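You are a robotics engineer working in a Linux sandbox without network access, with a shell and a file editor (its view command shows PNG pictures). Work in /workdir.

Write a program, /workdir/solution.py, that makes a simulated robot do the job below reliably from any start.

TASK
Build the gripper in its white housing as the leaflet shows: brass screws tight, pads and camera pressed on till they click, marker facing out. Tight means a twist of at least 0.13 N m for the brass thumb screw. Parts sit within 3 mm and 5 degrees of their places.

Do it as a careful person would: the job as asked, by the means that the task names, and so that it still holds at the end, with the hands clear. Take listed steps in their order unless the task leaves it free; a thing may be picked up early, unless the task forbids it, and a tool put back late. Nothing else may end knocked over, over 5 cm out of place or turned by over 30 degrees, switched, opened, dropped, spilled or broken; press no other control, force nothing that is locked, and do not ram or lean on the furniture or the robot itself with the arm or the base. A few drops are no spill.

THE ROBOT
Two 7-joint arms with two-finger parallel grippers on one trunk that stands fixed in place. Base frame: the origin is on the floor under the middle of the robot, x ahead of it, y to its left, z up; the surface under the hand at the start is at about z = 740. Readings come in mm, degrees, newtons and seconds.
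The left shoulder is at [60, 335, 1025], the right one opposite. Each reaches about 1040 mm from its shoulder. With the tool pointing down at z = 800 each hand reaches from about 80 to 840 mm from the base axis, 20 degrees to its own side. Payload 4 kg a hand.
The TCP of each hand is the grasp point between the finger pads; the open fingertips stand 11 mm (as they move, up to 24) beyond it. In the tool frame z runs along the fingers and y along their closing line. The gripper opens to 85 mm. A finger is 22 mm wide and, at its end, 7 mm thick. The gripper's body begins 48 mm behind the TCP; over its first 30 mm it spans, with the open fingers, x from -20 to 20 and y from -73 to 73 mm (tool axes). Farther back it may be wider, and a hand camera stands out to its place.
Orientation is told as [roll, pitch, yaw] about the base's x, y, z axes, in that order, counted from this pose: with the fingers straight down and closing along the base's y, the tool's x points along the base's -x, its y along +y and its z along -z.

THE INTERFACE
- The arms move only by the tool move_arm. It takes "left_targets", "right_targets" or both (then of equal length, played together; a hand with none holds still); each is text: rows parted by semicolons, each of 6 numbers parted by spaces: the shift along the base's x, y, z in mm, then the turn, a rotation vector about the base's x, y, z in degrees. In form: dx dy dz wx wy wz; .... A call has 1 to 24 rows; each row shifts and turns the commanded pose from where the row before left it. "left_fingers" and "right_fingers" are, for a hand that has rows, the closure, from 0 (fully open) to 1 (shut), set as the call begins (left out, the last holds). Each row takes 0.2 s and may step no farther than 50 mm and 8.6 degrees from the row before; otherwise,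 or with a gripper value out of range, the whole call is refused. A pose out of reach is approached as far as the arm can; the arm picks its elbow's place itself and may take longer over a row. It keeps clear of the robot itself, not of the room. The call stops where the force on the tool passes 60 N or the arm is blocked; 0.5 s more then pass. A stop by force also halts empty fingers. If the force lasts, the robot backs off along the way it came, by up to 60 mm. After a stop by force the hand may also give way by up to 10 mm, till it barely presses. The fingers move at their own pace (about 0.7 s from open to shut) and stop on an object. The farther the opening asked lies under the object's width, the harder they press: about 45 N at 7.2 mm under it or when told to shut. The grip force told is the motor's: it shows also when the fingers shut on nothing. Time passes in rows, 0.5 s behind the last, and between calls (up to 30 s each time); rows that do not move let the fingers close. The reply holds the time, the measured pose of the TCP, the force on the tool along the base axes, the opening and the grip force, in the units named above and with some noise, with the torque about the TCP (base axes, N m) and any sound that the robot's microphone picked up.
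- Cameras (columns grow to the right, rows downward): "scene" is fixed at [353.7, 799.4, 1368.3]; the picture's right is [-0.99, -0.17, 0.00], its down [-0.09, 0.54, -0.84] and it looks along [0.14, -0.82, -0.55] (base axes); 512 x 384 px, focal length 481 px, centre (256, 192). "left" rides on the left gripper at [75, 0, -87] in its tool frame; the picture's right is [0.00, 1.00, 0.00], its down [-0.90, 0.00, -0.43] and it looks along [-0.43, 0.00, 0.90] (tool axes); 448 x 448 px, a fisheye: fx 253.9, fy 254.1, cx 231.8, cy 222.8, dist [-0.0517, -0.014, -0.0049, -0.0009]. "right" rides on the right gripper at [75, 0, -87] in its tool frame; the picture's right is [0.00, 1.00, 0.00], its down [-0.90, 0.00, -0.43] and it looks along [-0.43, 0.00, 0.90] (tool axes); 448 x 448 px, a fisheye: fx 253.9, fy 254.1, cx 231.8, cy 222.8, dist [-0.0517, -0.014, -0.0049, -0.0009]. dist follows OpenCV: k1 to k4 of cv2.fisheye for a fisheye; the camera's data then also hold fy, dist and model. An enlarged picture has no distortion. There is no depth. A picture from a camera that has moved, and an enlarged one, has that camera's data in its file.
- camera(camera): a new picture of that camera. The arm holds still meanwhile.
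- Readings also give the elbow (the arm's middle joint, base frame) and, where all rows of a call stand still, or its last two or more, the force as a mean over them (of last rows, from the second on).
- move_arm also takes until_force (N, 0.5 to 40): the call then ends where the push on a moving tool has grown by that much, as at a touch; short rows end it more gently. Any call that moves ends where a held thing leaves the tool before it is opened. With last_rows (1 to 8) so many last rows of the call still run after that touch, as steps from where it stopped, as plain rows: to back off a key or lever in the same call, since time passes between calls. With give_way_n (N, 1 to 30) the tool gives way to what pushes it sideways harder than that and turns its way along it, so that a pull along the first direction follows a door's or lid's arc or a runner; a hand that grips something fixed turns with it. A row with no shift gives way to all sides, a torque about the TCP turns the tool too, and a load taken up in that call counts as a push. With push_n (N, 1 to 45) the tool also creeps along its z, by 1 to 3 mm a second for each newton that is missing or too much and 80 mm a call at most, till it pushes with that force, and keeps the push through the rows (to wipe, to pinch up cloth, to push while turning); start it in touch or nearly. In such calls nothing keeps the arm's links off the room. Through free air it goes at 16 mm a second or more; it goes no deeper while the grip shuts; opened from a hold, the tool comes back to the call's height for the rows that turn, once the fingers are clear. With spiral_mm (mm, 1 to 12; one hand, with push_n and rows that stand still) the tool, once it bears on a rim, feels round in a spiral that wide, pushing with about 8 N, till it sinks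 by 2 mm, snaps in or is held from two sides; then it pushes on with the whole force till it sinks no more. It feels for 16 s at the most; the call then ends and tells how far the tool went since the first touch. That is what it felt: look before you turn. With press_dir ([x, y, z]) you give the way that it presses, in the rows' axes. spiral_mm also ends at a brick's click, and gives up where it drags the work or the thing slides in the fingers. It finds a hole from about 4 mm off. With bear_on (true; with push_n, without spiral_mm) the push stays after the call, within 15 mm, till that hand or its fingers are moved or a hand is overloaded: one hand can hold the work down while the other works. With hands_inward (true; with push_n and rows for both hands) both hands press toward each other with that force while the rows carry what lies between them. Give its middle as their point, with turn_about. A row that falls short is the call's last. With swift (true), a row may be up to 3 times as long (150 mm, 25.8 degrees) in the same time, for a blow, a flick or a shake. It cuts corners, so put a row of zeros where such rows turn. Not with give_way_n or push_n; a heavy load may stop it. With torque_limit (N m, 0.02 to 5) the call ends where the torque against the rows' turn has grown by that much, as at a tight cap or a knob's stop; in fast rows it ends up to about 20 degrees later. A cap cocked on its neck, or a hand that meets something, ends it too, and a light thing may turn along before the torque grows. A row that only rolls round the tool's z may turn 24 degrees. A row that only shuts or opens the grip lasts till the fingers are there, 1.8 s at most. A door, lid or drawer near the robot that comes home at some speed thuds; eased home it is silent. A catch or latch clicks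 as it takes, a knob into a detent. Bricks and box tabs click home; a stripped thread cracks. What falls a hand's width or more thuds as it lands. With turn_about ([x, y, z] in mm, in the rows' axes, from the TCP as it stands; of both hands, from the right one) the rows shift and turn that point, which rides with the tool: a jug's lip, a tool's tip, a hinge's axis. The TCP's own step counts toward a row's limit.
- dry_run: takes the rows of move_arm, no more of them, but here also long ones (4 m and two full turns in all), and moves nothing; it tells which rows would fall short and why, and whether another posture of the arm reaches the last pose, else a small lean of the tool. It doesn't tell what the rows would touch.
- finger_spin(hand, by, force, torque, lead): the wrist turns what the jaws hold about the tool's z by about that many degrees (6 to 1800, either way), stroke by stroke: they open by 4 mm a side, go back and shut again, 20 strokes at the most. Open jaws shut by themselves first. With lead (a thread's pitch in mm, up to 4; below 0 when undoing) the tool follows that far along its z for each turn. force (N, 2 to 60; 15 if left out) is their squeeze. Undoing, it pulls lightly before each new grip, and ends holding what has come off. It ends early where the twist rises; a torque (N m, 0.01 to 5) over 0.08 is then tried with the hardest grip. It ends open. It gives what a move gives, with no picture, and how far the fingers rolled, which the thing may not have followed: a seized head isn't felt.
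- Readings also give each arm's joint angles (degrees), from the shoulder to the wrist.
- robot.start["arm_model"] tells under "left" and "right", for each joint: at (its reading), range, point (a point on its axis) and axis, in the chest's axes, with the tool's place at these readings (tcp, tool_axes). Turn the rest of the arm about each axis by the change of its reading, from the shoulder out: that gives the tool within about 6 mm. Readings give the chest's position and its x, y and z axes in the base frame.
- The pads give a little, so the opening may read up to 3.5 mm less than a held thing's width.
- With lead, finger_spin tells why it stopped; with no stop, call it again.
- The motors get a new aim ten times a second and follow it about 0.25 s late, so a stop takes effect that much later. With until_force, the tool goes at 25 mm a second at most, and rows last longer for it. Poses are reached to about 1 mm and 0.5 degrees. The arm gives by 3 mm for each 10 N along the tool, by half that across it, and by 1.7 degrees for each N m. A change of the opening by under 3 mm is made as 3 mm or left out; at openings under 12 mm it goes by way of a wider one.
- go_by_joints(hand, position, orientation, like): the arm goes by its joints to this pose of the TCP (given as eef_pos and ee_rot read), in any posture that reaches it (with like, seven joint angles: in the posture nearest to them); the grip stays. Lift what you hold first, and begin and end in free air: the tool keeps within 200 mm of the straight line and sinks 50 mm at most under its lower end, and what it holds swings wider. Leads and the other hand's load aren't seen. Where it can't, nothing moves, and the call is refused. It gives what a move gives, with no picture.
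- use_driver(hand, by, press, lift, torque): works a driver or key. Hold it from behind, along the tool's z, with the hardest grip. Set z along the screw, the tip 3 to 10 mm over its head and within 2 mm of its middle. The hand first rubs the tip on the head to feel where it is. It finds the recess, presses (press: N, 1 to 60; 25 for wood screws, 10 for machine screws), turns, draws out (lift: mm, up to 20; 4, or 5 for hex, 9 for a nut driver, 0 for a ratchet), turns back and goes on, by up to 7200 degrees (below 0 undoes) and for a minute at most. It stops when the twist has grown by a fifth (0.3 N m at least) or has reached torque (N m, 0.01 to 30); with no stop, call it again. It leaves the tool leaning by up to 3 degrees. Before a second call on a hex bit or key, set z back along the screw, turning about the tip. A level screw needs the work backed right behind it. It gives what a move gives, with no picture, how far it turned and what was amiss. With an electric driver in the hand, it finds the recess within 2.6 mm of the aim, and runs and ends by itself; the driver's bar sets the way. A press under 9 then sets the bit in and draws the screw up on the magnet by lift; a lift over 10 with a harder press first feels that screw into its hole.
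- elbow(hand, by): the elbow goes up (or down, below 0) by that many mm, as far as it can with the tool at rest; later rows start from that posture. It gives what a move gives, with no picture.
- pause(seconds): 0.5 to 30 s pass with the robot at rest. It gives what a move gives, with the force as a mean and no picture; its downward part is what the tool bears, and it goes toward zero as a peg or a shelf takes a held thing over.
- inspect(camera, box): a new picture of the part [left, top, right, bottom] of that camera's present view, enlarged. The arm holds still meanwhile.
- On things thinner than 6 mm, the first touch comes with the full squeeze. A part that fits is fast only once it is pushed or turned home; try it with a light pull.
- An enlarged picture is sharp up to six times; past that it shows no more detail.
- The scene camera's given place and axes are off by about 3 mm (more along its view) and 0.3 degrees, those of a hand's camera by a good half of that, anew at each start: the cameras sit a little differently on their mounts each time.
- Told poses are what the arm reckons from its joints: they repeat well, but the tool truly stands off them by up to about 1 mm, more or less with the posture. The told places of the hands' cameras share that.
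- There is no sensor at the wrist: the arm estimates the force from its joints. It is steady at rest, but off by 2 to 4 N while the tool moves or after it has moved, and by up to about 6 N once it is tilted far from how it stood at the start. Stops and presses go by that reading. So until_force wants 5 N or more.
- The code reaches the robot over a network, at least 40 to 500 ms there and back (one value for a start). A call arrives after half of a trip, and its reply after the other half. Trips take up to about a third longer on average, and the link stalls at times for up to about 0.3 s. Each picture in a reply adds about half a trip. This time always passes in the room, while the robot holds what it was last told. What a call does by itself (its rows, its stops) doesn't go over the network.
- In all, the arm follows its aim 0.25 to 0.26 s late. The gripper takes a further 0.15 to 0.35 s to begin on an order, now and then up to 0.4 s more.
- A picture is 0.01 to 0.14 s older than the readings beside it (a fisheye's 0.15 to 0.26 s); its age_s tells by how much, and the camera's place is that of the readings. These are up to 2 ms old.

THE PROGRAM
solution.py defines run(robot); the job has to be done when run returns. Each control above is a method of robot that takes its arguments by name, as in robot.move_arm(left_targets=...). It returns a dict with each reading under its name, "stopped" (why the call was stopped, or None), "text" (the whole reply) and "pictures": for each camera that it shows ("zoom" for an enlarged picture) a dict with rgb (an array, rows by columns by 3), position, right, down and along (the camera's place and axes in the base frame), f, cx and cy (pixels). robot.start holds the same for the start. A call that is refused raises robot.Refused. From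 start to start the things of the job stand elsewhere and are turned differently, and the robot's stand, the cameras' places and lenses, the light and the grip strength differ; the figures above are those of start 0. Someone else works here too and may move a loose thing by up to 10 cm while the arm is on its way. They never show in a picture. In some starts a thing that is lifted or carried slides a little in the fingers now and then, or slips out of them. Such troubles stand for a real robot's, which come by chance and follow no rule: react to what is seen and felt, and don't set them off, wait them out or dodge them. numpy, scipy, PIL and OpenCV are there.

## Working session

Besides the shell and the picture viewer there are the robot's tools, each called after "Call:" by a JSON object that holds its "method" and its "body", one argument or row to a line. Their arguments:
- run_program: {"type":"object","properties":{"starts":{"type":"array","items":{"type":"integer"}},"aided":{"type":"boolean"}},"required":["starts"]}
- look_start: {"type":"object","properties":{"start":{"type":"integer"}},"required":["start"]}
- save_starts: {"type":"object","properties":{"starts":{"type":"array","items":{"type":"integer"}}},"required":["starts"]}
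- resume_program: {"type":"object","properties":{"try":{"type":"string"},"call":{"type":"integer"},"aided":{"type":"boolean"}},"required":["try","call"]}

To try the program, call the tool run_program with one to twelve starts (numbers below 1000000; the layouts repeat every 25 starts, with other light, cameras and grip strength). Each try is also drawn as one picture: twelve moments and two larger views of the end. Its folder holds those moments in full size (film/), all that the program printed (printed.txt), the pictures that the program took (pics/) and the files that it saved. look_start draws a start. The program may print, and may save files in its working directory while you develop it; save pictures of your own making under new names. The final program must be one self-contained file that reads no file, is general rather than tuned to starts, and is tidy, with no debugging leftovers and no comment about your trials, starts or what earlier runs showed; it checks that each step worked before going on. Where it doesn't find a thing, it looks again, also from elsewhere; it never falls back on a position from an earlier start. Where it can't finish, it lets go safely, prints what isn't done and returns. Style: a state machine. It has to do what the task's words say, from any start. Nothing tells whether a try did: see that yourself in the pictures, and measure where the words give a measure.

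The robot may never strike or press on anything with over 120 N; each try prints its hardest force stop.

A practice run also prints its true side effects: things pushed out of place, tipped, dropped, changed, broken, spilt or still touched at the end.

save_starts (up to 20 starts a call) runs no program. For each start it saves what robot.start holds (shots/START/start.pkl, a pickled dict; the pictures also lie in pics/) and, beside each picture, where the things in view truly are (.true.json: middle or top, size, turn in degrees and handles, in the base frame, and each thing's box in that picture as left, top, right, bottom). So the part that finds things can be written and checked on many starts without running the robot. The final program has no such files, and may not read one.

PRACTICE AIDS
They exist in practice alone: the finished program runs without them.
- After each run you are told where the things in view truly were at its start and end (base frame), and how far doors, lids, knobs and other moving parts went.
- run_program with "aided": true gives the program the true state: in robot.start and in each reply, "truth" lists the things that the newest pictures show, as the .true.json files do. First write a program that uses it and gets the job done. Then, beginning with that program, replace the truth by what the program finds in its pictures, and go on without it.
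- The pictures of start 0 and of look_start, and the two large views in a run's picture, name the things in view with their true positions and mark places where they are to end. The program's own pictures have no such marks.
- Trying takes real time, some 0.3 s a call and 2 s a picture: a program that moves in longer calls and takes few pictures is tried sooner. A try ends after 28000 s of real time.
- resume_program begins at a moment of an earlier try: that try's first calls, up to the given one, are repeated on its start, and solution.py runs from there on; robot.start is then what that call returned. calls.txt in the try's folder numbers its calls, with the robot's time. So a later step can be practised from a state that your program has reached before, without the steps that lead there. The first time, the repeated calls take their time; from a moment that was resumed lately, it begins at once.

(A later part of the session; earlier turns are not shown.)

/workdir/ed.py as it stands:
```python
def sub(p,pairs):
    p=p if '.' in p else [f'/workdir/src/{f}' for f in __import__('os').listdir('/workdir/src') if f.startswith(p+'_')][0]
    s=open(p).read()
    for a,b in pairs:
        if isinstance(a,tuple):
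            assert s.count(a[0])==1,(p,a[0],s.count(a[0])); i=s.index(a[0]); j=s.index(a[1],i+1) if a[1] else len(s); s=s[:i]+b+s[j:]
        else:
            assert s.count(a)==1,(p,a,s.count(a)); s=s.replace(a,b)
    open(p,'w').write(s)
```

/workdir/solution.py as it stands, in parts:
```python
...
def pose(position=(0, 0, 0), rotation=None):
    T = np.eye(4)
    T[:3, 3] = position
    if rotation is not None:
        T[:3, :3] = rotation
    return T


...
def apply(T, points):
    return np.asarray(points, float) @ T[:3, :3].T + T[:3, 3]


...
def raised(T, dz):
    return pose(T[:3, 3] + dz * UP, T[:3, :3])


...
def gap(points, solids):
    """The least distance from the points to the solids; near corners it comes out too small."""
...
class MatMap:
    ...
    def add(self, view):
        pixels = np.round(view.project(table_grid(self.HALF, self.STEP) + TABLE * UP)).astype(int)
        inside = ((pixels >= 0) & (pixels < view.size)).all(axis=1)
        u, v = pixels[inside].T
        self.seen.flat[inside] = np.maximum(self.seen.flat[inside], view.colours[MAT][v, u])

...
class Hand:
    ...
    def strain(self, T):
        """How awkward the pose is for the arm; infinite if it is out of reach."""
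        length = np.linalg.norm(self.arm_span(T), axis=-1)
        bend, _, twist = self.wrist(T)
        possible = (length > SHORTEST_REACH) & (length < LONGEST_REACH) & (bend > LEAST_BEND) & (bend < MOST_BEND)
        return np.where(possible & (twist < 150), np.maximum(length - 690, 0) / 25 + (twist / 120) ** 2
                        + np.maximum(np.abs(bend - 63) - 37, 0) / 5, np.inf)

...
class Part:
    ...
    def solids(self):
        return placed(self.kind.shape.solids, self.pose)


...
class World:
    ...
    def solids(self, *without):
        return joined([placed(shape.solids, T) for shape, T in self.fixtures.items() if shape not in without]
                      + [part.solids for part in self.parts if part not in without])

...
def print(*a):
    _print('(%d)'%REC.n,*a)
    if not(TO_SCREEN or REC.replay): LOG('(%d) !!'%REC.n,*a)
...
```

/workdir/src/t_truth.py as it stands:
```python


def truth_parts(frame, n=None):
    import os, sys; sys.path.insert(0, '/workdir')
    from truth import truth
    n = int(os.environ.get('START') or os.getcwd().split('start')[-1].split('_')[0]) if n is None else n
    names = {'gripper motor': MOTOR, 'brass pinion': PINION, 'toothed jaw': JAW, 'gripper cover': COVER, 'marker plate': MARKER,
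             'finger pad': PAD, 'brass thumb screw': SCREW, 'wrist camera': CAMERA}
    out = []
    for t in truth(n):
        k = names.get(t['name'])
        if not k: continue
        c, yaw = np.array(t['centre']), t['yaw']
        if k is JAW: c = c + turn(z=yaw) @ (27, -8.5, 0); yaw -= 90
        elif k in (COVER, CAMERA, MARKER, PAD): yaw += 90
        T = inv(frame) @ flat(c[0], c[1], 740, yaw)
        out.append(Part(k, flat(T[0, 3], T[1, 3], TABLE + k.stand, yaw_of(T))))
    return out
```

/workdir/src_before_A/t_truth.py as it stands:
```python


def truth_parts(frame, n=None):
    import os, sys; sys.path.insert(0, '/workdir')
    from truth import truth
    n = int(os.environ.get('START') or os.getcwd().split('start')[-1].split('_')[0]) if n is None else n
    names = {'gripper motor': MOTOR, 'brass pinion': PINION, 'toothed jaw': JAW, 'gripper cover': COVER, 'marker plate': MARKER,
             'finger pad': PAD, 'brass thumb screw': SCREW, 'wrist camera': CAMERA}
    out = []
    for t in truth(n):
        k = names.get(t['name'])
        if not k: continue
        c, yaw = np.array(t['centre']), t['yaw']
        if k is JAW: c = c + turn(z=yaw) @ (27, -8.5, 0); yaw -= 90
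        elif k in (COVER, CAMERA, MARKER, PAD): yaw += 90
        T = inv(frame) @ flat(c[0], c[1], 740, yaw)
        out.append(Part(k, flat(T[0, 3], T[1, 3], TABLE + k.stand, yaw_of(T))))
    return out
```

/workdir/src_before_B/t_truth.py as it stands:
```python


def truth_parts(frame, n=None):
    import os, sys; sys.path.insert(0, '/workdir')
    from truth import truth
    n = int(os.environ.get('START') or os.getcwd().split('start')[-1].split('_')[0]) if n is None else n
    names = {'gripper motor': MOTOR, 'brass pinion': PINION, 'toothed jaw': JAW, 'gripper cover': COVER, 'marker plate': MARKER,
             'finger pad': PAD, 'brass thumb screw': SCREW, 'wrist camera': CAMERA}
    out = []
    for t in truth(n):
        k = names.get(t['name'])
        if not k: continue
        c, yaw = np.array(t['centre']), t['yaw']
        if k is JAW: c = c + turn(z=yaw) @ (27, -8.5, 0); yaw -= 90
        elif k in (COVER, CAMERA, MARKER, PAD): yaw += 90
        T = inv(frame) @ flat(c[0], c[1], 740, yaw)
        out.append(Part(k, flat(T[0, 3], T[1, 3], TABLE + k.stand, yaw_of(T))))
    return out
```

Call:
{"method": "resume_program", "body": {
  "try": "runs/036_start82",
  "call": 666
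}}

```text
start 82: the program ran to its end; ended at 1491 s after 14 calls; force stops 0; side effects: none; picture: runs/038_start82/film.png
truly, at the start (base frame, mm): gripper motor middle [691.0, 102.0, 764.0], turned 80.0 degrees; brass pinion middle [708.0, -61.0, 750.0], turned 146.0 degrees; toothed jaw middle [559.0, 191.0, 773.0], turned 171.0 degrees; toothed jaw middle [479.0, 161.0, 773.0], turned 106.0 degrees; gripper cover middle [679.0, -194.0, 754.0], turned -83.0 degrees; marker plate middle [535.0, 4.0, 774.0], turned -93.0 degrees; finger pad middle [462.0, -26.0, 751.0], turned 65.0 degrees; finger pad middle [388.0, -66.0, 751.0], turned 65.0 degrees; brass thumb screw middle [480.0, -275.0, 753.0], turned 178.0 degrees; brass thumb screw middle [415.0, -272.0, 753.0], turned -13.0 degrees; wrist camera middle [673.0, 194.0, 753.0], turned 69.0 degrees; cover screw holder middle [585.0, -200.0, 747.0], turned -90.0 degrees; marker plate holder middle [535.0, 4.0, 747.0], turned -93.0 degrees; white home button middle [505.0, 355.0, 747.0], turned -90.0 degrees; cover rest middle [679.0, -194.0, 746.0], turned -83.0 degrees; black grip button middle [505.0, 415.0, 747.0], turned -90.0 degrees
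truly, at the end (base frame, mm): gripper motor middle [615.0, -20.0, 800.0], turned 0.0 degrees; brass pinion middle [615.0, -20.0, 818.0], turned -176.0 degrees; toothed jaw middle [623.0, -29.0, 841.0], turned -91.0 degrees; toothed jaw middle [607.0, -11.0, 841.0], turned 90.0 degrees; gripper cover middle [615.0, -20.0, 821.0], turned -90.0 degrees; marker plate middle [535.0, 4.0, 774.0], turned -93.0 degrees; finger pad middle [615.0, 16.0, 867.0], turned 90.0 degrees; finger pad middle [615.0, -55.0, 867.0], turned -91.0 degrees; brass thumb screw middle [615.0, -92.0, 826.0], turned -166.0 degrees; brass thumb screw middle [615.0, 52.0, 826.0], turned -41.0 degrees; wrist camera middle [673.0, 194.0, 753.0], turned 69.0 degrees; marker plate holder middle [535.0, 4.0, 747.0], turned -93.0 degrees; cover screw holder middle [585.0, -200.0, 747.0], turned -90.0 degrees; cover rest middle [679.0, -194.0, 746.0], turned -83.0 degrees; gripper leaflet middle [895.0, 27.0, 873.0], turned -90.0 degrees; green run button middle [505.0, 475.0, 747.0], turned -90.0 degrees
(680) STOP
(680) real 16 s, cpu 1 s
```

```bash
cd /workdir; cat final.py; python3 final.py; wc solution.py; grep -n "D(\|SHOW\|ON_STATE\|open(\|truth\|pickle\|start [0-9]\|trial\|TODO" solution.py; awk 'length>130' solution.py | wc -l; python3 -m pyflakes solution.py 2>&1 | head; grep "finger" runs/036_start61/log.txt | cut -c1-420; grep "screw down\|strokes" runs/036_start*/log.txt | cut -c1-100
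```

```text
"""Builds the finished solution.py from src, without the practice hooks."""
import glob,re,subprocess
head=open('/workdir/src/head.txt').read()
parts=[open(f).read().strip('\n') for f in sorted(glob.glob('/workdir/src/[a-h]_*.py'))]
text=head+'\n\n\n'.join(parts)+'\n'
text=''.join(l for l in text.splitlines(True) if not re.match(r'\s*(D|SHOW|SHOW_WORLD|ON_STATE|HOOK)\(',l))
open('/workdir/solution.py','w').write(text)
compile(text,'solution.py','exec'); print(len(text.splitlines()),'lines; longest',max(map(len,text.splitlines())))
2191 lines; longest 133
  2191  12713 104822 solution.py
2
python3.13: No module named pyflakes
   [310] finger {'hand': 'right', 'by': 40, 'force': 60, 'torque': 0.14} [664.7, -41.1, 854.3] [-1.0, 1.3, 2.4] 27.6 fingers rolled: 0.0 | strokes: 2 | stopped: the twist at the wrist rose to the torque asked for
   [396] finger {'hand': 'left', 'by': 40, 'force': 60, 'torque': 0.14} [664.4, 102.4, 853.8] [-0.4, 1.7, 1.9] 27.6 fingers rolled: 2.0 | strokes: 2 | stopped: the twist at the wrist rose to the torque asked for
runs/036_start52/log.txt:   [352] finger {'hand': 'right', 'by': 40, 'force': 60, 'torque': 0.14} [6
runs/036_start52/log.txt:(352) strokes 22 [0.26 0.27 0.48]
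runs/036_start52/log.txt:(360) screw down -5.09
runs/036_start52/log.txt:   [438] finger {'hand': 'right', 'by': 40, 'force': 60, 'torque': 0.14} [6
runs/036_start52/log.txt:(438) strokes 22 [-0.16  0.87  0.13]
runs/036_start52/log.txt:(446) screw down -5.14
runs/036_start54/log.txt:   [321] finger {'hand': 'right', 'by': 40, 'force': 60, 'torque': 0.14} [6
runs/036_start54/log.txt:(321) strokes 22 [0.66 1.08 0.16]
runs/036_start54/log.txt:(329) screw down -4.91
runs/036_start54/log.txt:   [406] finger {'hand': 'right', 'by': 40, 'force': 60, 'torque': 0.14} [6
runs/036_start54/log.txt:(406) strokes 22 [-1.23  0.39 -0.08]
runs/036_start54/log.txt:(414) screw down -5.16
runs/036_start59/log.txt:   [313] finger {'hand': 'right', 'by': 40, 'force': 60, 'torque': 0.14} [6
runs/036_start59/log.txt:(313) strokes 22 [0.01 0.99 0.26]
runs/036_start59/log.txt:(321) screw down -4.71
runs/036_start59/log.txt:   [399] finger {'hand': 'right', 'by': 40, 'force': 60, 'torque': 0.14} [6
runs/036_start59/log.txt:(399) strokes 22 [-1.1   0.78  0.94]
runs/036_start59/log.txt:(407) screw down -5.14
runs/036_start60/log.txt:   [394] finger {'hand': 'right', 'by': 40, 'force': 60, 'torque': 0.14} [6
runs/036_start60/log.txt:(394) strokes 22 [-0.56  1.5  -0.23]
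runs/036_start60/log.txt:(402) screw down -5.2
runs/036_start60/log.txt:   [477] finger {'hand': 'right', 'by': 40, 'force': 60, 'torque': 0.14} [6
runs/036_start60/log.txt:(477) strokes 22 [-0.12 -0.1  -0.1 ]
runs/036_start60/log.txt:(485) screw down -5.17
runs/036_start61/log.txt:   [310] finger {'hand': 'right', 'by': 40, 'force': 60, 'torque': 0.14} [6
runs/036_start61/log.txt:(310) strokes 22 [-0.46  0.46 -0.11]
runs/036_start61/log.txt:(318) screw down -5.18
runs/036_start61/log.txt:   [396] finger {'hand': 'left', 'by': 40, 'force': 60, 'torque': 0.14} [66
runs/036_start61/log.txt:(396) strokes 22 [-0.13  0.42  0.41]
runs/036_start61/log.txt:(404) screw down -5.06
runs/036_start82/log.txt:   [317] finger {'hand': 'right', 'by': 40, 'force': 60, 'torque': 0.14} [6
runs/036_start82/log.txt:(317) strokes 22 [-0.33  0.1  -0.03]
runs/036_start82/log.txt:(325) screw down -5.01
runs/036_start82/log.txt:   [403] finger {'hand': 'right', 'by': 40, 'force': 60, 'torque': 0.14} [6
runs/036_start82/log.txt:(403) strokes 22 [-0.61  0.7  -0.25]
runs/036_start82/log.txt:(411) screw down -4.92
```

```bash
cd /workdir; cat runs/*/log.txt 2>/dev/null | grep " finger {" | grep "'torque': 0.14" | sed 's/.*fingers rolled: [-0-9.]* | //' | sed 's/strokes: [0-9]*/strokes: N/' | sort | uniq -c; awk 'length>125 {print FILENAME": "FNR": "$0}' solution.py; python3 - <<'EOF'
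import ast,re
src=open('/workdir/solution.py').read(); t=ast.parse(src)
names=set()
for n in ast.walk(t):
    if isinstance(n,(ast.FunctionDef,ast.ClassDef)): names.add(n.name)
for n in t.body:
    if isinstance(n,ast.Assign):
        for x in ast.walk(n):
            if isinstance(x,ast.Name) and isinstance(x.ctx,ast.Store): names.add(x.id)
print('unused:',[n for n in names if len(re.findall(r'\b'+n+r'\b',src))<2])
for f in ast.walk(t):
    if isinstance(f,ast.FunctionDef):
        st={x.id for x in ast.walk(f) if isinstance(x,ast.Name) and isinstance(x.ctx,ast.Store)}|{a.arg for a in f.args.args}
        ld={x.id for x in ast.walk(f) if isinstance(x,ast.Name) and isinstance(x.ctx,ast.Load)}
        u=st-ld-{'_','self'}
        if u: print(f.name,u)
EOF
```

```text
      4 strokes: N
     68 strokes: N | stopped: the twist at the wrist rose to the torque asked for
solution.py: 1193:                 found.append((pose(places[costs.argmin()], rotation), width, costs.min() + np.sum(leans / 20 + (leans / 30) ** 2)))
solution.py: 1378:             if np.isfinite(hand.strain(np.array([tool, raised(tool, 30)]))).all() and gap(apply(tool, skin), self.solids(part)) > 12:
unused: ['yaw_of']
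as_laid_out {'level'}
```

```bash
cd /workdir; cat > /tmp/e4.py <<'EOF'
from ed import sub
sub('a', [("""def yaw_of(T):
    return np.degrees(np.arctan2(T[1, 0], T[0, 0]))


""", "")])
sub('e', [
("""                found.append((pose(places[costs.argmin()], rotation), width, costs.min() + np.sum(leans / 20 + (leans / 30) ** 2)))
""", """                cost = costs.min() + np.sum(leans / 20 + (leans / 30) ** 2)
                found.append((pose(places[costs.argmin()], rotation), width, cost))
"""),
("""            if np.isfinite(hand.strain(np.array([tool, raised(tool, 30)]))).all() and gap(apply(tool, skin), self.solids(part)) > 12:
""", """            reachable = np.isfinite(hand.strain(np.array([tool, raised(tool, 30)]))).all()
            if reachable and gap(apply(tool, skin), self.solids(part)) > 12:
"""),
])
sub('h', [("""if "twist" in reply["text"]:""", """if "rose to the torque" in reply["text"]:""")])
EOF
PYTHONPATH=. python3 /tmp/e4.py; cat >> src/t_truth.py <<'EOF'


def yaw_of(T):
    return np.degrees(np.arctan2(T[1, 0], T[0, 0]))
EOF
cat mk.sh; python3 final.py; python3 -c "
import importlib.util,sys
s=importlib.util.spec_from_file_location('sol','/workdir/solution.py'); m=importlib.util.module_from_spec(s); sys.modules['sol']=m; s.loader.exec_module(m); print('ok',m.run)"; grep -n "#" solution.py | grep -v -- "# ----" | cut -c1-170; md5sum solution.py; cp solution.py final_v1.py
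```

```text
#!/bin/bash
# dev build: mk.sh [extra.py]
cd /workdir; cat src/[a-h]_*.py src/t_truth.py dev.py $1 > solution.py; python3 -m py_compile solution.py
2189 lines; longest 125
ok <function run at 0x7fe3d98a7ce0>
19:# Poses are 4 x 4 matrices; lengths are in mm, angles in degrees.
81:# Shapes: what a thing looks like (edges, coloured spots) and the room that it takes (solids).
146:        self.standing = None        # the edge points after this many count only where the thing has fallen
476:# Vision: a shape is first searched for by its edges and colours, then fitted to the edges.
667:    support: float      # the share of the edge points in sight that lie on an edge of the picture
668:    count: int          # how many are in sight
738:# One arm with its gripper and its camera.
789:        self.twisted = True         # the arm may be out of its usual posture
830:    # Reach
872:    # Motion
964:    # Pictures
1005:# The parts of the kit, how they are gripped and where they go; all in the housing's frame.
1012:    period: float           # it looks the same after this turn about its z; 0 if it is round
1013:    ways: tuple             # (yaw of the tool, width) for each way to grip it
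1014:    grip_z: float           # the middle of the grip
1015:    tip_z: float            # the fingertips stay above this
1016:    seats: tuple            # (x, y, z, yaw)
1017:    mouth: float            # the height of its origin when it begins to go in
1018:    slack: float            # this far above its seat it is past all that could catch it
1019:    stand: float = 0.0      # how high above the mat it is laid out
1020:    slides: tuple = (0, -4, 4, -7, 7)    # how far from its middle it may be gripped
1021:    lean: float = 35.0      # how far the tool may lean about the closing line
1062:SAG = 12.0      # how far a part may slide down in the fingers on its way
1070:    turns: tuple            # (turn about its own z, tilt) for each way it may lie
1071:    faces: tuple            # (yaw, width, half length, bottom, top) for each pair of faces to grip
1084:# These go straight to their seats even when they have fallen; the height on them that the fingers must stay above.
1103:    fast: bool = False      # seated, tightened or pressed home where it needs that, and checked
1104:    examined: bool = False  # seen from all sides since it last moved
1105:    failed: list = field(default_factory=list)      # plans that went wrong
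1119:    grip: np.ndarray        # the tool's pose in the part's frame
1121:    goal: np.ndarray        # where the part goes: a seat, or a place on the mat for a change of grip
1123:    detour: float = 0.0     # how far to the side the hand comes down, to get under an overhang
1124:    rough: bool = False     # the part may turn in this grip, which only gets it out of a tight spot
1356:                rest = lying(kind, turn(y=35) @ turn(z=15))     # from there it rights itself
1408:# Finding the housing, and with it how each camera truly sits on its hand.
1413:TOUCH_GAP = 0.3     # the fingertips' pads meet a surface this much before their outline does
1483:# Searching pictures of the table for the leaflet and the loose parts.
1487:# The colour of the patch that gives a part away, where on the part it is, and how long.
1492:# Turned by these, a pad shows the same outline, with its hole in another face.
1632:# The job, as a state machine: each state is a method that returns the next state.
1678:        self.in_hand = None         # the held part's pose in the tool's frame
1679:        self.goal = None            # the plan's goal, as the latest look has corrected it
1680:        self.last_seen = None       # where a part that has gone astray was last known to be
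1701:    # Getting to know the table
1805:    # Fetching a part
1921:    # Putting it in
1976:                other.fast = False      # the pinion may carry it along
2056:    # Making it fast
2120:    # When a step has gone wrong, and at the end
b672af669ce34171b8d9b1f7d2a9d767  solution.py
```

Call:
{"method": "run_program", "body": {
  "starts": [12,13,14,15,16,17]
}}

```text
start 12: the program ran to its end; ended at 1168 s after 608 calls; force stops 0; side effects: none; picture: runs/039_start12/film.png
truly, at the start (base frame, mm): gripper motor middle [570.0, 280.0, 764.0], turned 83.0 degrees; brass pinion middle [647.0, 293.0, 750.0], turned 53.0 degrees; toothed jaw middle [409.0, 232.0, 773.0], turned 168.0 degrees; toothed jaw middle [542.0, 190.0, 773.0], turned -107.0 degrees; gripper cover middle [710.0, -193.0, 754.0], turned -103.0 degrees; marker plate middle [442.0, 18.0, 774.0], turned -85.0 degrees; finger pad middle [311.0, -86.0, 751.0], turned 41.0 degrees; finger pad middle [346.0, -26.0, 751.0], turned 53.0 degrees; brass thumb screw middle [720.0, 25.0, 753.0], turned -36.0 degrees; brass thumb screw middle [540.0, -259.0, 753.0], turned 90.0 degrees; wrist camera middle [706.0, -66.0, 753.0], turned -127.0 degrees; cover screw holder middle [585.0, -150.0, 747.0], turned -90.0 degrees; white home button middle [505.0, 405.0, 747.0], turned -90.0 degrees; marker plate holder middle [442.0, 18.0, 747.0], turned -85.0 degrees; marker tile middle [575.0, 435.0, 747.0], turned -78.0 degrees; black grip button middle [505.0, 465.0, 747.0], turned -90.0 degrees
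truly, at the end (base frame, mm): gripper motor middle [615.0, 30.0, 800.0], turned 0.0 degrees; brass pinion middle [615.0, 30.0, 818.0], turned 58.0 degrees; toothed jaw middle [607.0, 40.0, 841.0], turned 90.0 degrees; toothed jaw middle [624.0, 21.0, 841.0], turned -90.0 degrees; gripper cover middle [615.0, 30.0, 821.0], turned -90.0 degrees; marker plate middle [579.0, 31.0, 814.0], turned -90.0 degrees; finger pad middle [616.0, 67.0, 867.0], turned 90.0 degrees; finger pad middle [615.0, -6.0, 867.0], turned 89.0 degrees; brass thumb screw middle [615.0, 102.0, 826.0], turned -85.0 degrees; brass thumb screw middle [615.0, -42.0, 826.0], turned 108.0 degrees; wrist camera middle [659.0, 30.0, 819.0], turned -90.0 degrees; marker plate holder middle [442.0, 18.0, 747.0], turned -85.0 degrees; blue camera body middle [367.0, -560.0, 761.0], turned -80.0 degrees; black ring light middle [470.0, -437.0, 747.0], turned -90.0 degrees; camera lens middle [365.0, -633.0, 758.0], turned -90.0 degrees; cover screw holder middle [585.0, -150.0, 747.0], turned -90.0 degrees
the left hand stopped: stopped in row 5 (left hand): the held thing left the tool; the commanded pose is now the measured one
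the marker's print is on its other face

start 13: the program ran to its end; ended at 1200 s after 590 calls; force stops 0; side effects: none; picture: runs/039_start13/film.png
truly, at the start (base frame, mm): gripper motor middle [664.0, 163.0, 764.0], turned 82.0 degrees; brass pinion middle [607.0, 117.0, 750.0], turned -170.0 degrees; toothed jaw middle [438.0, -110.0, 773.0], turned 117.0 degrees; toothed jaw middle [719.0, 46.0, 773.0], turned -12.0 degrees; gripper cover middle [654.0, -269.0, 754.0], turned -89.0 degrees; marker plate middle [472.0, -4.0, 774.0], turned -118.0 degrees; finger pad middle [615.0, 50.0, 751.0], turned 115.0 degrees; finger pad middle [691.0, -143.0, 751.0], turned -80.0 degrees; brass thumb screw middle [520.0, 105.0, 753.0], turned -46.0 degrees; brass thumb screw middle [371.0, -210.0, 753.0], turned -23.0 degrees; wrist camera middle [665.0, 240.0, 753.0], turned 21.0 degrees; white home button middle [505.0, 305.0, 747.0], turned -90.0 degrees; black grip button middle [505.0, 365.0, 747.0], turned -90.0 degrees; marker tile middle [575.0, 335.0, 747.0], turned -78.0 degrees; green run button middle [505.0, 425.0, 747.0], turned -90.0 degrees; red stop mushroom middle [575.0, 415.0, 754.0], turned -90.0 degrees
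truly, at the end (base frame, mm): gripper motor middle [615.0, -70.0, 800.0], turned 0.0 degrees; brass pinion middle [615.0, -70.0, 818.0], turned 179.0 degrees; toothed jaw middle [607.0, -61.0, 841.0], turned 91.0 degrees; toothed jaw middle [624.0, -79.0, 841.0], turned -90.0 degrees; gripper cover middle [615.0, -70.0, 821.0], turned -90.0 degrees; marker plate middle [579.0, -70.0, 814.0], turned -90.0 degrees; finger pad middle [615.0, -33.0, 867.0], turned 91.0 degrees; finger pad middle [615.0, -106.0, 867.0], turned -90.0 degrees; brass thumb screw middle [615.0, 2.0, 826.0], turned -62.0 degrees; brass thumb screw middle [615.0, -142.0, 826.0], turned 8.0 degrees; wrist camera middle [659.0, -70.0, 819.0], turned 90.0 degrees; marker plate holder middle [472.0, -4.0, 747.0], turned -118.0 degrees; cover screw holder middle [585.0, -250.0, 747.0], turned -90.0 degrees; green run button middle [505.0, 425.0, 747.0], turned -90.0 degrees; black grip button middle [505.0, 365.0, 747.0], turned -90.0 degrees; cover rest middle [654.0, -269.0, 746.0], turned -89.0 degrees
the screw does not look as it should

start 14: the program ran to its end; ended at 1265 s after 589 calls; force stops 0; side effects: none; picture: runs/039_start14/film.png
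truly, at the start (base frame, mm): gripper motor middle [672.0, 113.0, 764.0], turned -68.0 degrees; brass pinion middle [474.0, 84.0, 750.0], turned -20.0 degrees; toothed jaw middle [393.0, 74.0, 773.0], turned 89.0 degrees; toothed jaw middle [726.0, -137.0, 773.0], turned 28.0 degrees; gripper cover middle [673.0, -267.0, 754.0], turned -94.0 degrees; marker plate middle [490.0, 7.0, 774.0], turned -82.0 degrees; finger pad middle [576.0, 25.0, 751.0], turned -122.0 degrees; finger pad middle [497.0, -73.0, 751.0], turned 3.0 degrees; brass thumb screw middle [751.0, -195.0, 753.0], turned -51.0 degrees; brass thumb screw middle [711.0, -51.0, 753.0], turned 156.0 degrees; wrist camera middle [521.0, 162.0, 753.0], turned -63.0 degrees; white home button middle [505.0, 305.0, 747.0], turned -90.0 degrees; marker tile middle [575.0, 335.0, 747.0], turned -78.0 degrees; black grip button middle [505.0, 365.0, 747.0], turned -90.0 degrees; red stop mushroom middle [575.0, 415.0, 754.0], turned -90.0 degrees; green run button middle [505.0, 425.0, 747.0], turned -90.0 degrees
truly, at the end (base frame, mm): gripper motor middle [615.0, -70.0, 800.0], turned 180.0 degrees; brass pinion middle [615.0, -70.0, 818.0], turned -66.0 degrees; toothed jaw middle [607.0, -60.0, 841.0], turned 91.0 degrees; toothed jaw middle [624.0, -79.0, 841.0], turned -90.0 degrees; gripper cover middle [615.0, -70.0, 821.0], turned -90.0 degrees; marker plate middle [579.0, -69.0, 814.0], turned -90.0 degrees; finger pad middle [615.0, -33.0, 867.0], turned -89.0 degrees; finger pad middle [615.0, -106.0, 867.0], turned -91.0 degrees; brass thumb screw middle [615.0, -142.0, 826.0], turned -52.0 degrees; brass thumb screw middle [615.0, 2.0, 826.0], turned -169.0 degrees; wrist camera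 middle [659.0, -70.0, 819.0], turned -90.0 degrees; marker plate holder middle [490.0, 7.0, 747.0], turned -82.0 degrees; cover screw holder middle [585.0, -250.0, 747.0], turned -90.0 degrees; green run button middle [505.0, 425.0, 747.0], turned -90.0 degrees; black grip button middle [505.0, 365.0, 747.0], turned -90.0 degrees; cover rest middle [673.0, -267.0, 746.0], turned -94.0 degrees
the screw does not look as it should

start 15: the program ran to its end; ended at 1040 s after 572 calls; force stops 0; side effects: none; picture: runs/039_start15/film.png
truly, at the start (base frame, mm): gripper motor middle [509.0, -240.0, 764.0], turned -58.0 degrees; brass pinion middle [394.0, -1.0, 750.0], turned 158.0 degrees; toothed jaw middle [385.0, -102.0, 773.0], turned -143.0 degrees; toothed jaw middle [711.0, 34.0, 773.0], turned 159.0 degrees; gripper cover middle [666.0, -254.0, 754.0], turned -102.0 degrees; marker plate middle [524.0, 6.0, 774.0], turned -63.0 degrees; finger pad middle [324.0, -232.0, 751.0], turned 35.0 degrees; finger pad middle [547.0, 76.0, 751.0], turned 7.0 degrees; brass thumb screw middle [703.0, -35.0, 753.0], turned 38.0 degrees; brass thumb screw middle [498.0, -291.0, 753.0], turned -91.0 degrees; wrist camera middle [634.0, 181.0, 753.0], turned -18.0 degrees; white home button middle [505.0, 305.0, 747.0], turned -90.0 degrees; marker plate holder middle [524.0, 6.0, 747.0], turned -63.0 degrees; marker tile middle [575.0, 335.0, 747.0], turned -78.0 degrees; black grip button middle [505.0, 365.0, 747.0], turned -90.0 degrees; cover screw holder middle [585.0, -250.0, 747.0], turned -90.0 degrees
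truly, at the end (base frame, mm): gripper motor middle [616.0, -69.0, 800.0], turned 0.0 degrees; brass pinion middle [616.0, -70.0, 818.0], turned 147.0 degrees; toothed jaw middle [624.0, -79.0, 841.0], turned -90.0 degrees; toothed jaw middle [607.0, -61.0, 841.0], turned 90.0 degrees; gripper cover middle [615.0, -70.0, 821.0], turned -90.0 degrees; marker plate middle [579.0, -70.0, 814.0], turned -91.0 degrees; finger pad middle [616.0, -34.0, 867.0], turned 91.0 degrees; finger pad middle [615.0, -106.0, 867.0], turned -90.0 degrees; brass thumb screw middle [615.0, -142.0, 826.0], turned 46.0 degrees; brass thumb screw middle [615.0, 2.0, 826.0], turned -61.0 degrees; wrist camera middle [659.0, -70.0, 819.0], turned -90.0 degrees; marker plate holder middle [524.0, 6.0, 747.0], turned -63.0 degrees; cover screw holder middle [585.0, -250.0, 747.0], turned -90.0 degrees; green run button middle [505.0, 425.0, 747.0], turned -90.0 degrees; cover rest middle [666.0, -254.0, 746.0], turned -102.0 degrees; black grip button middle [505.0, 365.0, 747.0], turned -90.0 degrees

start 16: the program ran to its end; ended at 1204 s after 649 calls; force stops 0; side effects: none; picture: runs/039_start16/film.png
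truly, at the start (base frame, mm): gripper motor middle [515.0, -80.0, 764.0], turned -110.0 degrees; brass pinion middle [643.0, 40.0, 750.0], turned 28.0 degrees; toothed jaw middle [701.0, 77.0, 773.0], turned 82.0 degrees; toothed jaw middle [550.0, 115.0, 773.0], turned 93.0 degrees; gripper cover middle [669.0, -283.0, 754.0], turned -86.0 degrees; marker plate middle [473.0, 33.0, 774.0], turned -75.0 degrees; finger pad middle [586.0, 29.0, 751.0], turned 40.0 degrees; finger pad middle [749.0, -255.0, 751.0], turned 47.0 degrees; brass thumb screw middle [459.0, -110.0, 753.0], turned -68.0 degrees; brass thumb screw middle [740.0, -314.0, 753.0], turned -59.0 degrees; wrist camera middle [744.0, -62.0, 753.0], turned -161.0 degrees; marker plate holder middle [473.0, 33.0, 747.0], turned -75.0 degrees; white home button middle [505.0, 305.0, 747.0], turned -90.0 degrees; black grip button middle [505.0, 365.0, 747.0], turned -90.0 degrees; marker tile middle [575.0, 335.0, 747.0], turned -78.0 degrees; cover screw holder middle [585.0, -250.0, 747.0], turned -90.0 degrees
truly, at the end (base frame, mm): gripper motor middle [615.0, -70.0, 800.0], turned 0.0 degrees; brass pinion middle [615.0, -69.0, 818.0], turned 93.0 degrees; toothed jaw middle [623.0, -78.0, 841.0], turned -89.0 degrees; toothed jaw middle [607.0, -62.0, 841.0], turned 89.0 degrees; gripper cover middle [615.0, -70.0, 821.0], turned -90.0 degrees; marker plate middle [579.0, -70.0, 814.0], turned -90.0 degrees; finger pad middle [616.0, -35.0, 867.0], turned -91.0 degrees; finger pad middle [615.0, -105.0, 867.0], turned 90.0 degrees; brass thumb screw middle [615.0, 2.0, 826.0], turned -73.0 degrees; brass thumb screw middle [615.0, -142.0, 826.0], turned -39.0 degrees; wrist camera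 middle [659.0, -70.0, 819.0], turned -90.0 degrees; cover screw holder middle [585.0, -250.0, 747.0], turned -90.0 degrees; marker plate holder middle [473.0, 33.0, 747.0], turned -75.0 degrees; green run button middle [505.0, 425.0, 747.0], turned -90.0 degrees; black grip button middle [505.0, 365.0, 747.0], turned -90.0 degrees; cover rest middle [669.0, -283.0, 746.0], turned -86.0 degrees
the motor is not where it was
the screw does not look as it should

start 17: the program ran to its end; ended at 1304 s after 601 calls; force stops 0; side effects: none; picture: runs/039_start17/film.png
truly, at the start (base frame, mm): gripper motor middle [771.0, -6.0, 764.0], turned -7.0 degrees; brass pinion middle [714.0, 197.0, 750.0], turned 47.0 degrees; toothed jaw middle [655.0, 111.0, 773.0], turned 43.0 degrees; toothed jaw middle [760.0, 104.0, 773.0], turned 50.0 degrees; gripper cover middle [751.0, -195.0, 754.0], turned -62.0 degrees; marker plate middle [581.0, 87.0, 774.0], turned -86.0 degrees; finger pad middle [503.0, -207.0, 751.0], turned 121.0 degrees; finger pad middle [589.0, -70.0, 751.0], turned -108.0 degrees; brass thumb screw middle [533.0, -80.0, 753.0], turned -97.0 degrees; brass thumb screw middle [579.0, -205.0, 753.0], turned 113.0 degrees; wrist camera middle [494.0, -135.0, 753.0], turned -97.0 degrees; cover screw holder middle [635.0, -200.0, 747.0], turned -90.0 degrees; marker plate holder middle [581.0, 87.0, 747.0], turned -86.0 degrees; black ring light middle [520.0, -487.0, 747.0], turned -90.0 degrees; cover rest middle [751.0, -195.0, 746.0], turned -62.0 degrees; glass window middle [660.0, -480.0, 747.0], turned -90.0 degrees
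truly, at the end (base frame, mm): gripper motor middle [665.0, -20.0, 800.0], turned -90.0 degrees; brass pinion middle [665.0, -20.0, 818.0], turned 30.0 degrees; toothed jaw middle [657.0, -10.0, 841.0], turned 90.0 degrees; toothed jaw middle [674.0, -29.0, 841.0], turned -90.0 degrees; gripper cover middle [665.0, -19.0, 821.0], turned 90.0 degrees; marker plate middle [628.0, -19.0, 814.0], turned -90.0 degrees; finger pad middle [665.0, -56.0, 867.0], turned 90.0 degrees; finger pad middle [665.0, 17.0, 867.0], turned -90.0 degrees; brass thumb screw middle [665.0, 52.0, 826.0], turned -133.0 degrees; brass thumb screw middle [665.0, -92.0, 826.0], turned 117.0 degrees; wrist camera middle [709.0, -20.0, 819.0], turned -90.0 degrees; cover screw holder middle [635.0, -200.0, 747.0], turned -90.0 degrees; marker plate holder middle [581.0, 87.0, 747.0], turned -86.0 degrees; green run button middle [555.0, 475.0, 747.0], turned -90.0 degrees; cover rest middle [751.0, -195.0, 746.0], turned -63.0 degrees; black grip button middle [555.0, 415.0, 747.0], turned -90.0 degrees
```

View /workdir/runs/039_start12/film.png

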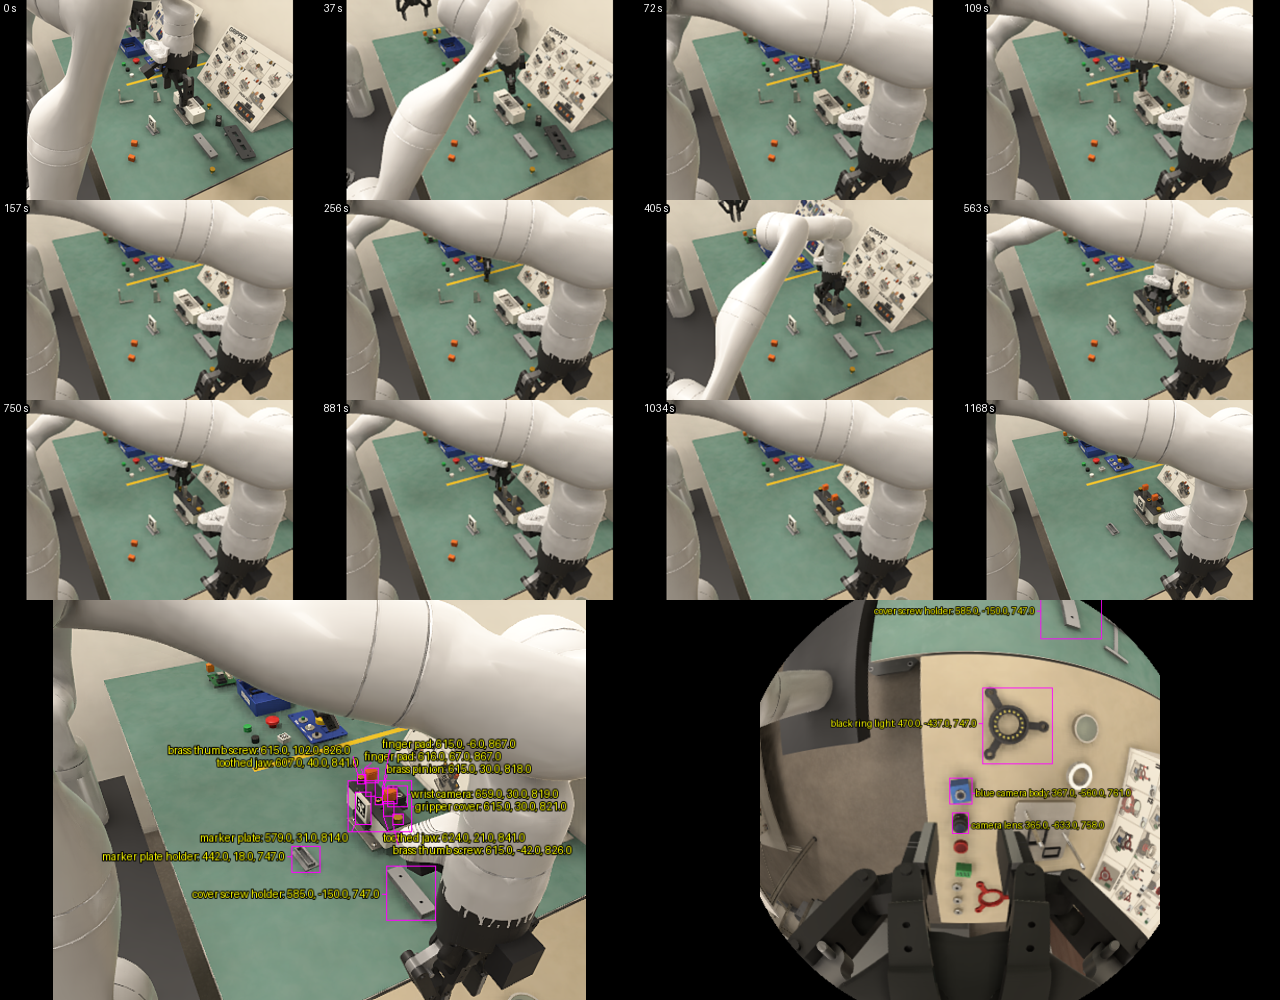

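```bash
cd /workdir; ls runs/039_start12 runs/039_start12/film; ls runs/039_start12/pics | tail -8; tail -5 runs/039_start12/calls.txt | cut -c1-200; for s in 12 13 14 15 16 17; do echo $s $(grep -c . runs/039_start$s/calls.txt) ; done; grep -n "left the tool\|snap\|finger_spin" runs/039_start12/calls.txt | cut -c1-220
```

```text
runs/039_start12:
calls.txt
film
film.png
pics
printed.txt
solution.py

runs/039_start12/film:
00_0s.png
01_37s.png
02_72s.png
03_109s.png
04_157s.png
05_256s.png
06_405s.png
07_563s.png
08_750s.png
09_881s.png
10_1034s.png
11_1168s.png
656_zoom.json
656_zoom.png
659_zoom.json
659_zoom.png
662_zoom.json
662_zoom.png
665_zoom.json
665_zoom.png
604 1164.0 s pause
605 1164.2 s inspect
606 1166.8 s move_arm
607 1168.0 s pause
608 1168.2 s inspect
12 608
13 590
14 589
15 572
16 649
17 601
313:313 629.8 s finger_spin
426:426 907.7 s finger_spin
```

```bash
cd /workdir; cat > ends.py <<'EOF'
import sys,glob,cv2,numpy as np
rows=[]
for run in sys.argv[1:]:
    f=sorted(glob.glob(f'runs/{run}/pics/*_zoom.png'),key=lambda s:int(s.split('/')[-1].split('_')[0]))[-1]
    im=cv2.resize(cv2.imread(f),(420,420)); cv2.putText(im,run,(5,20),0,0.6,(0,255,255),2); rows.append(im)
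while len(rows)%3: rows.append(np.zeros_like(rows[0]))
cv2.imwrite('my/ends.png',np.vstack([np.hstack(rows[i:i+3]) for i in range(0,len(rows),3)]))
EOF
python3 ends.py 039_start12 039_start13 039_start14 039_start15 039_start16 039_start17
```

```text
(no output)
```

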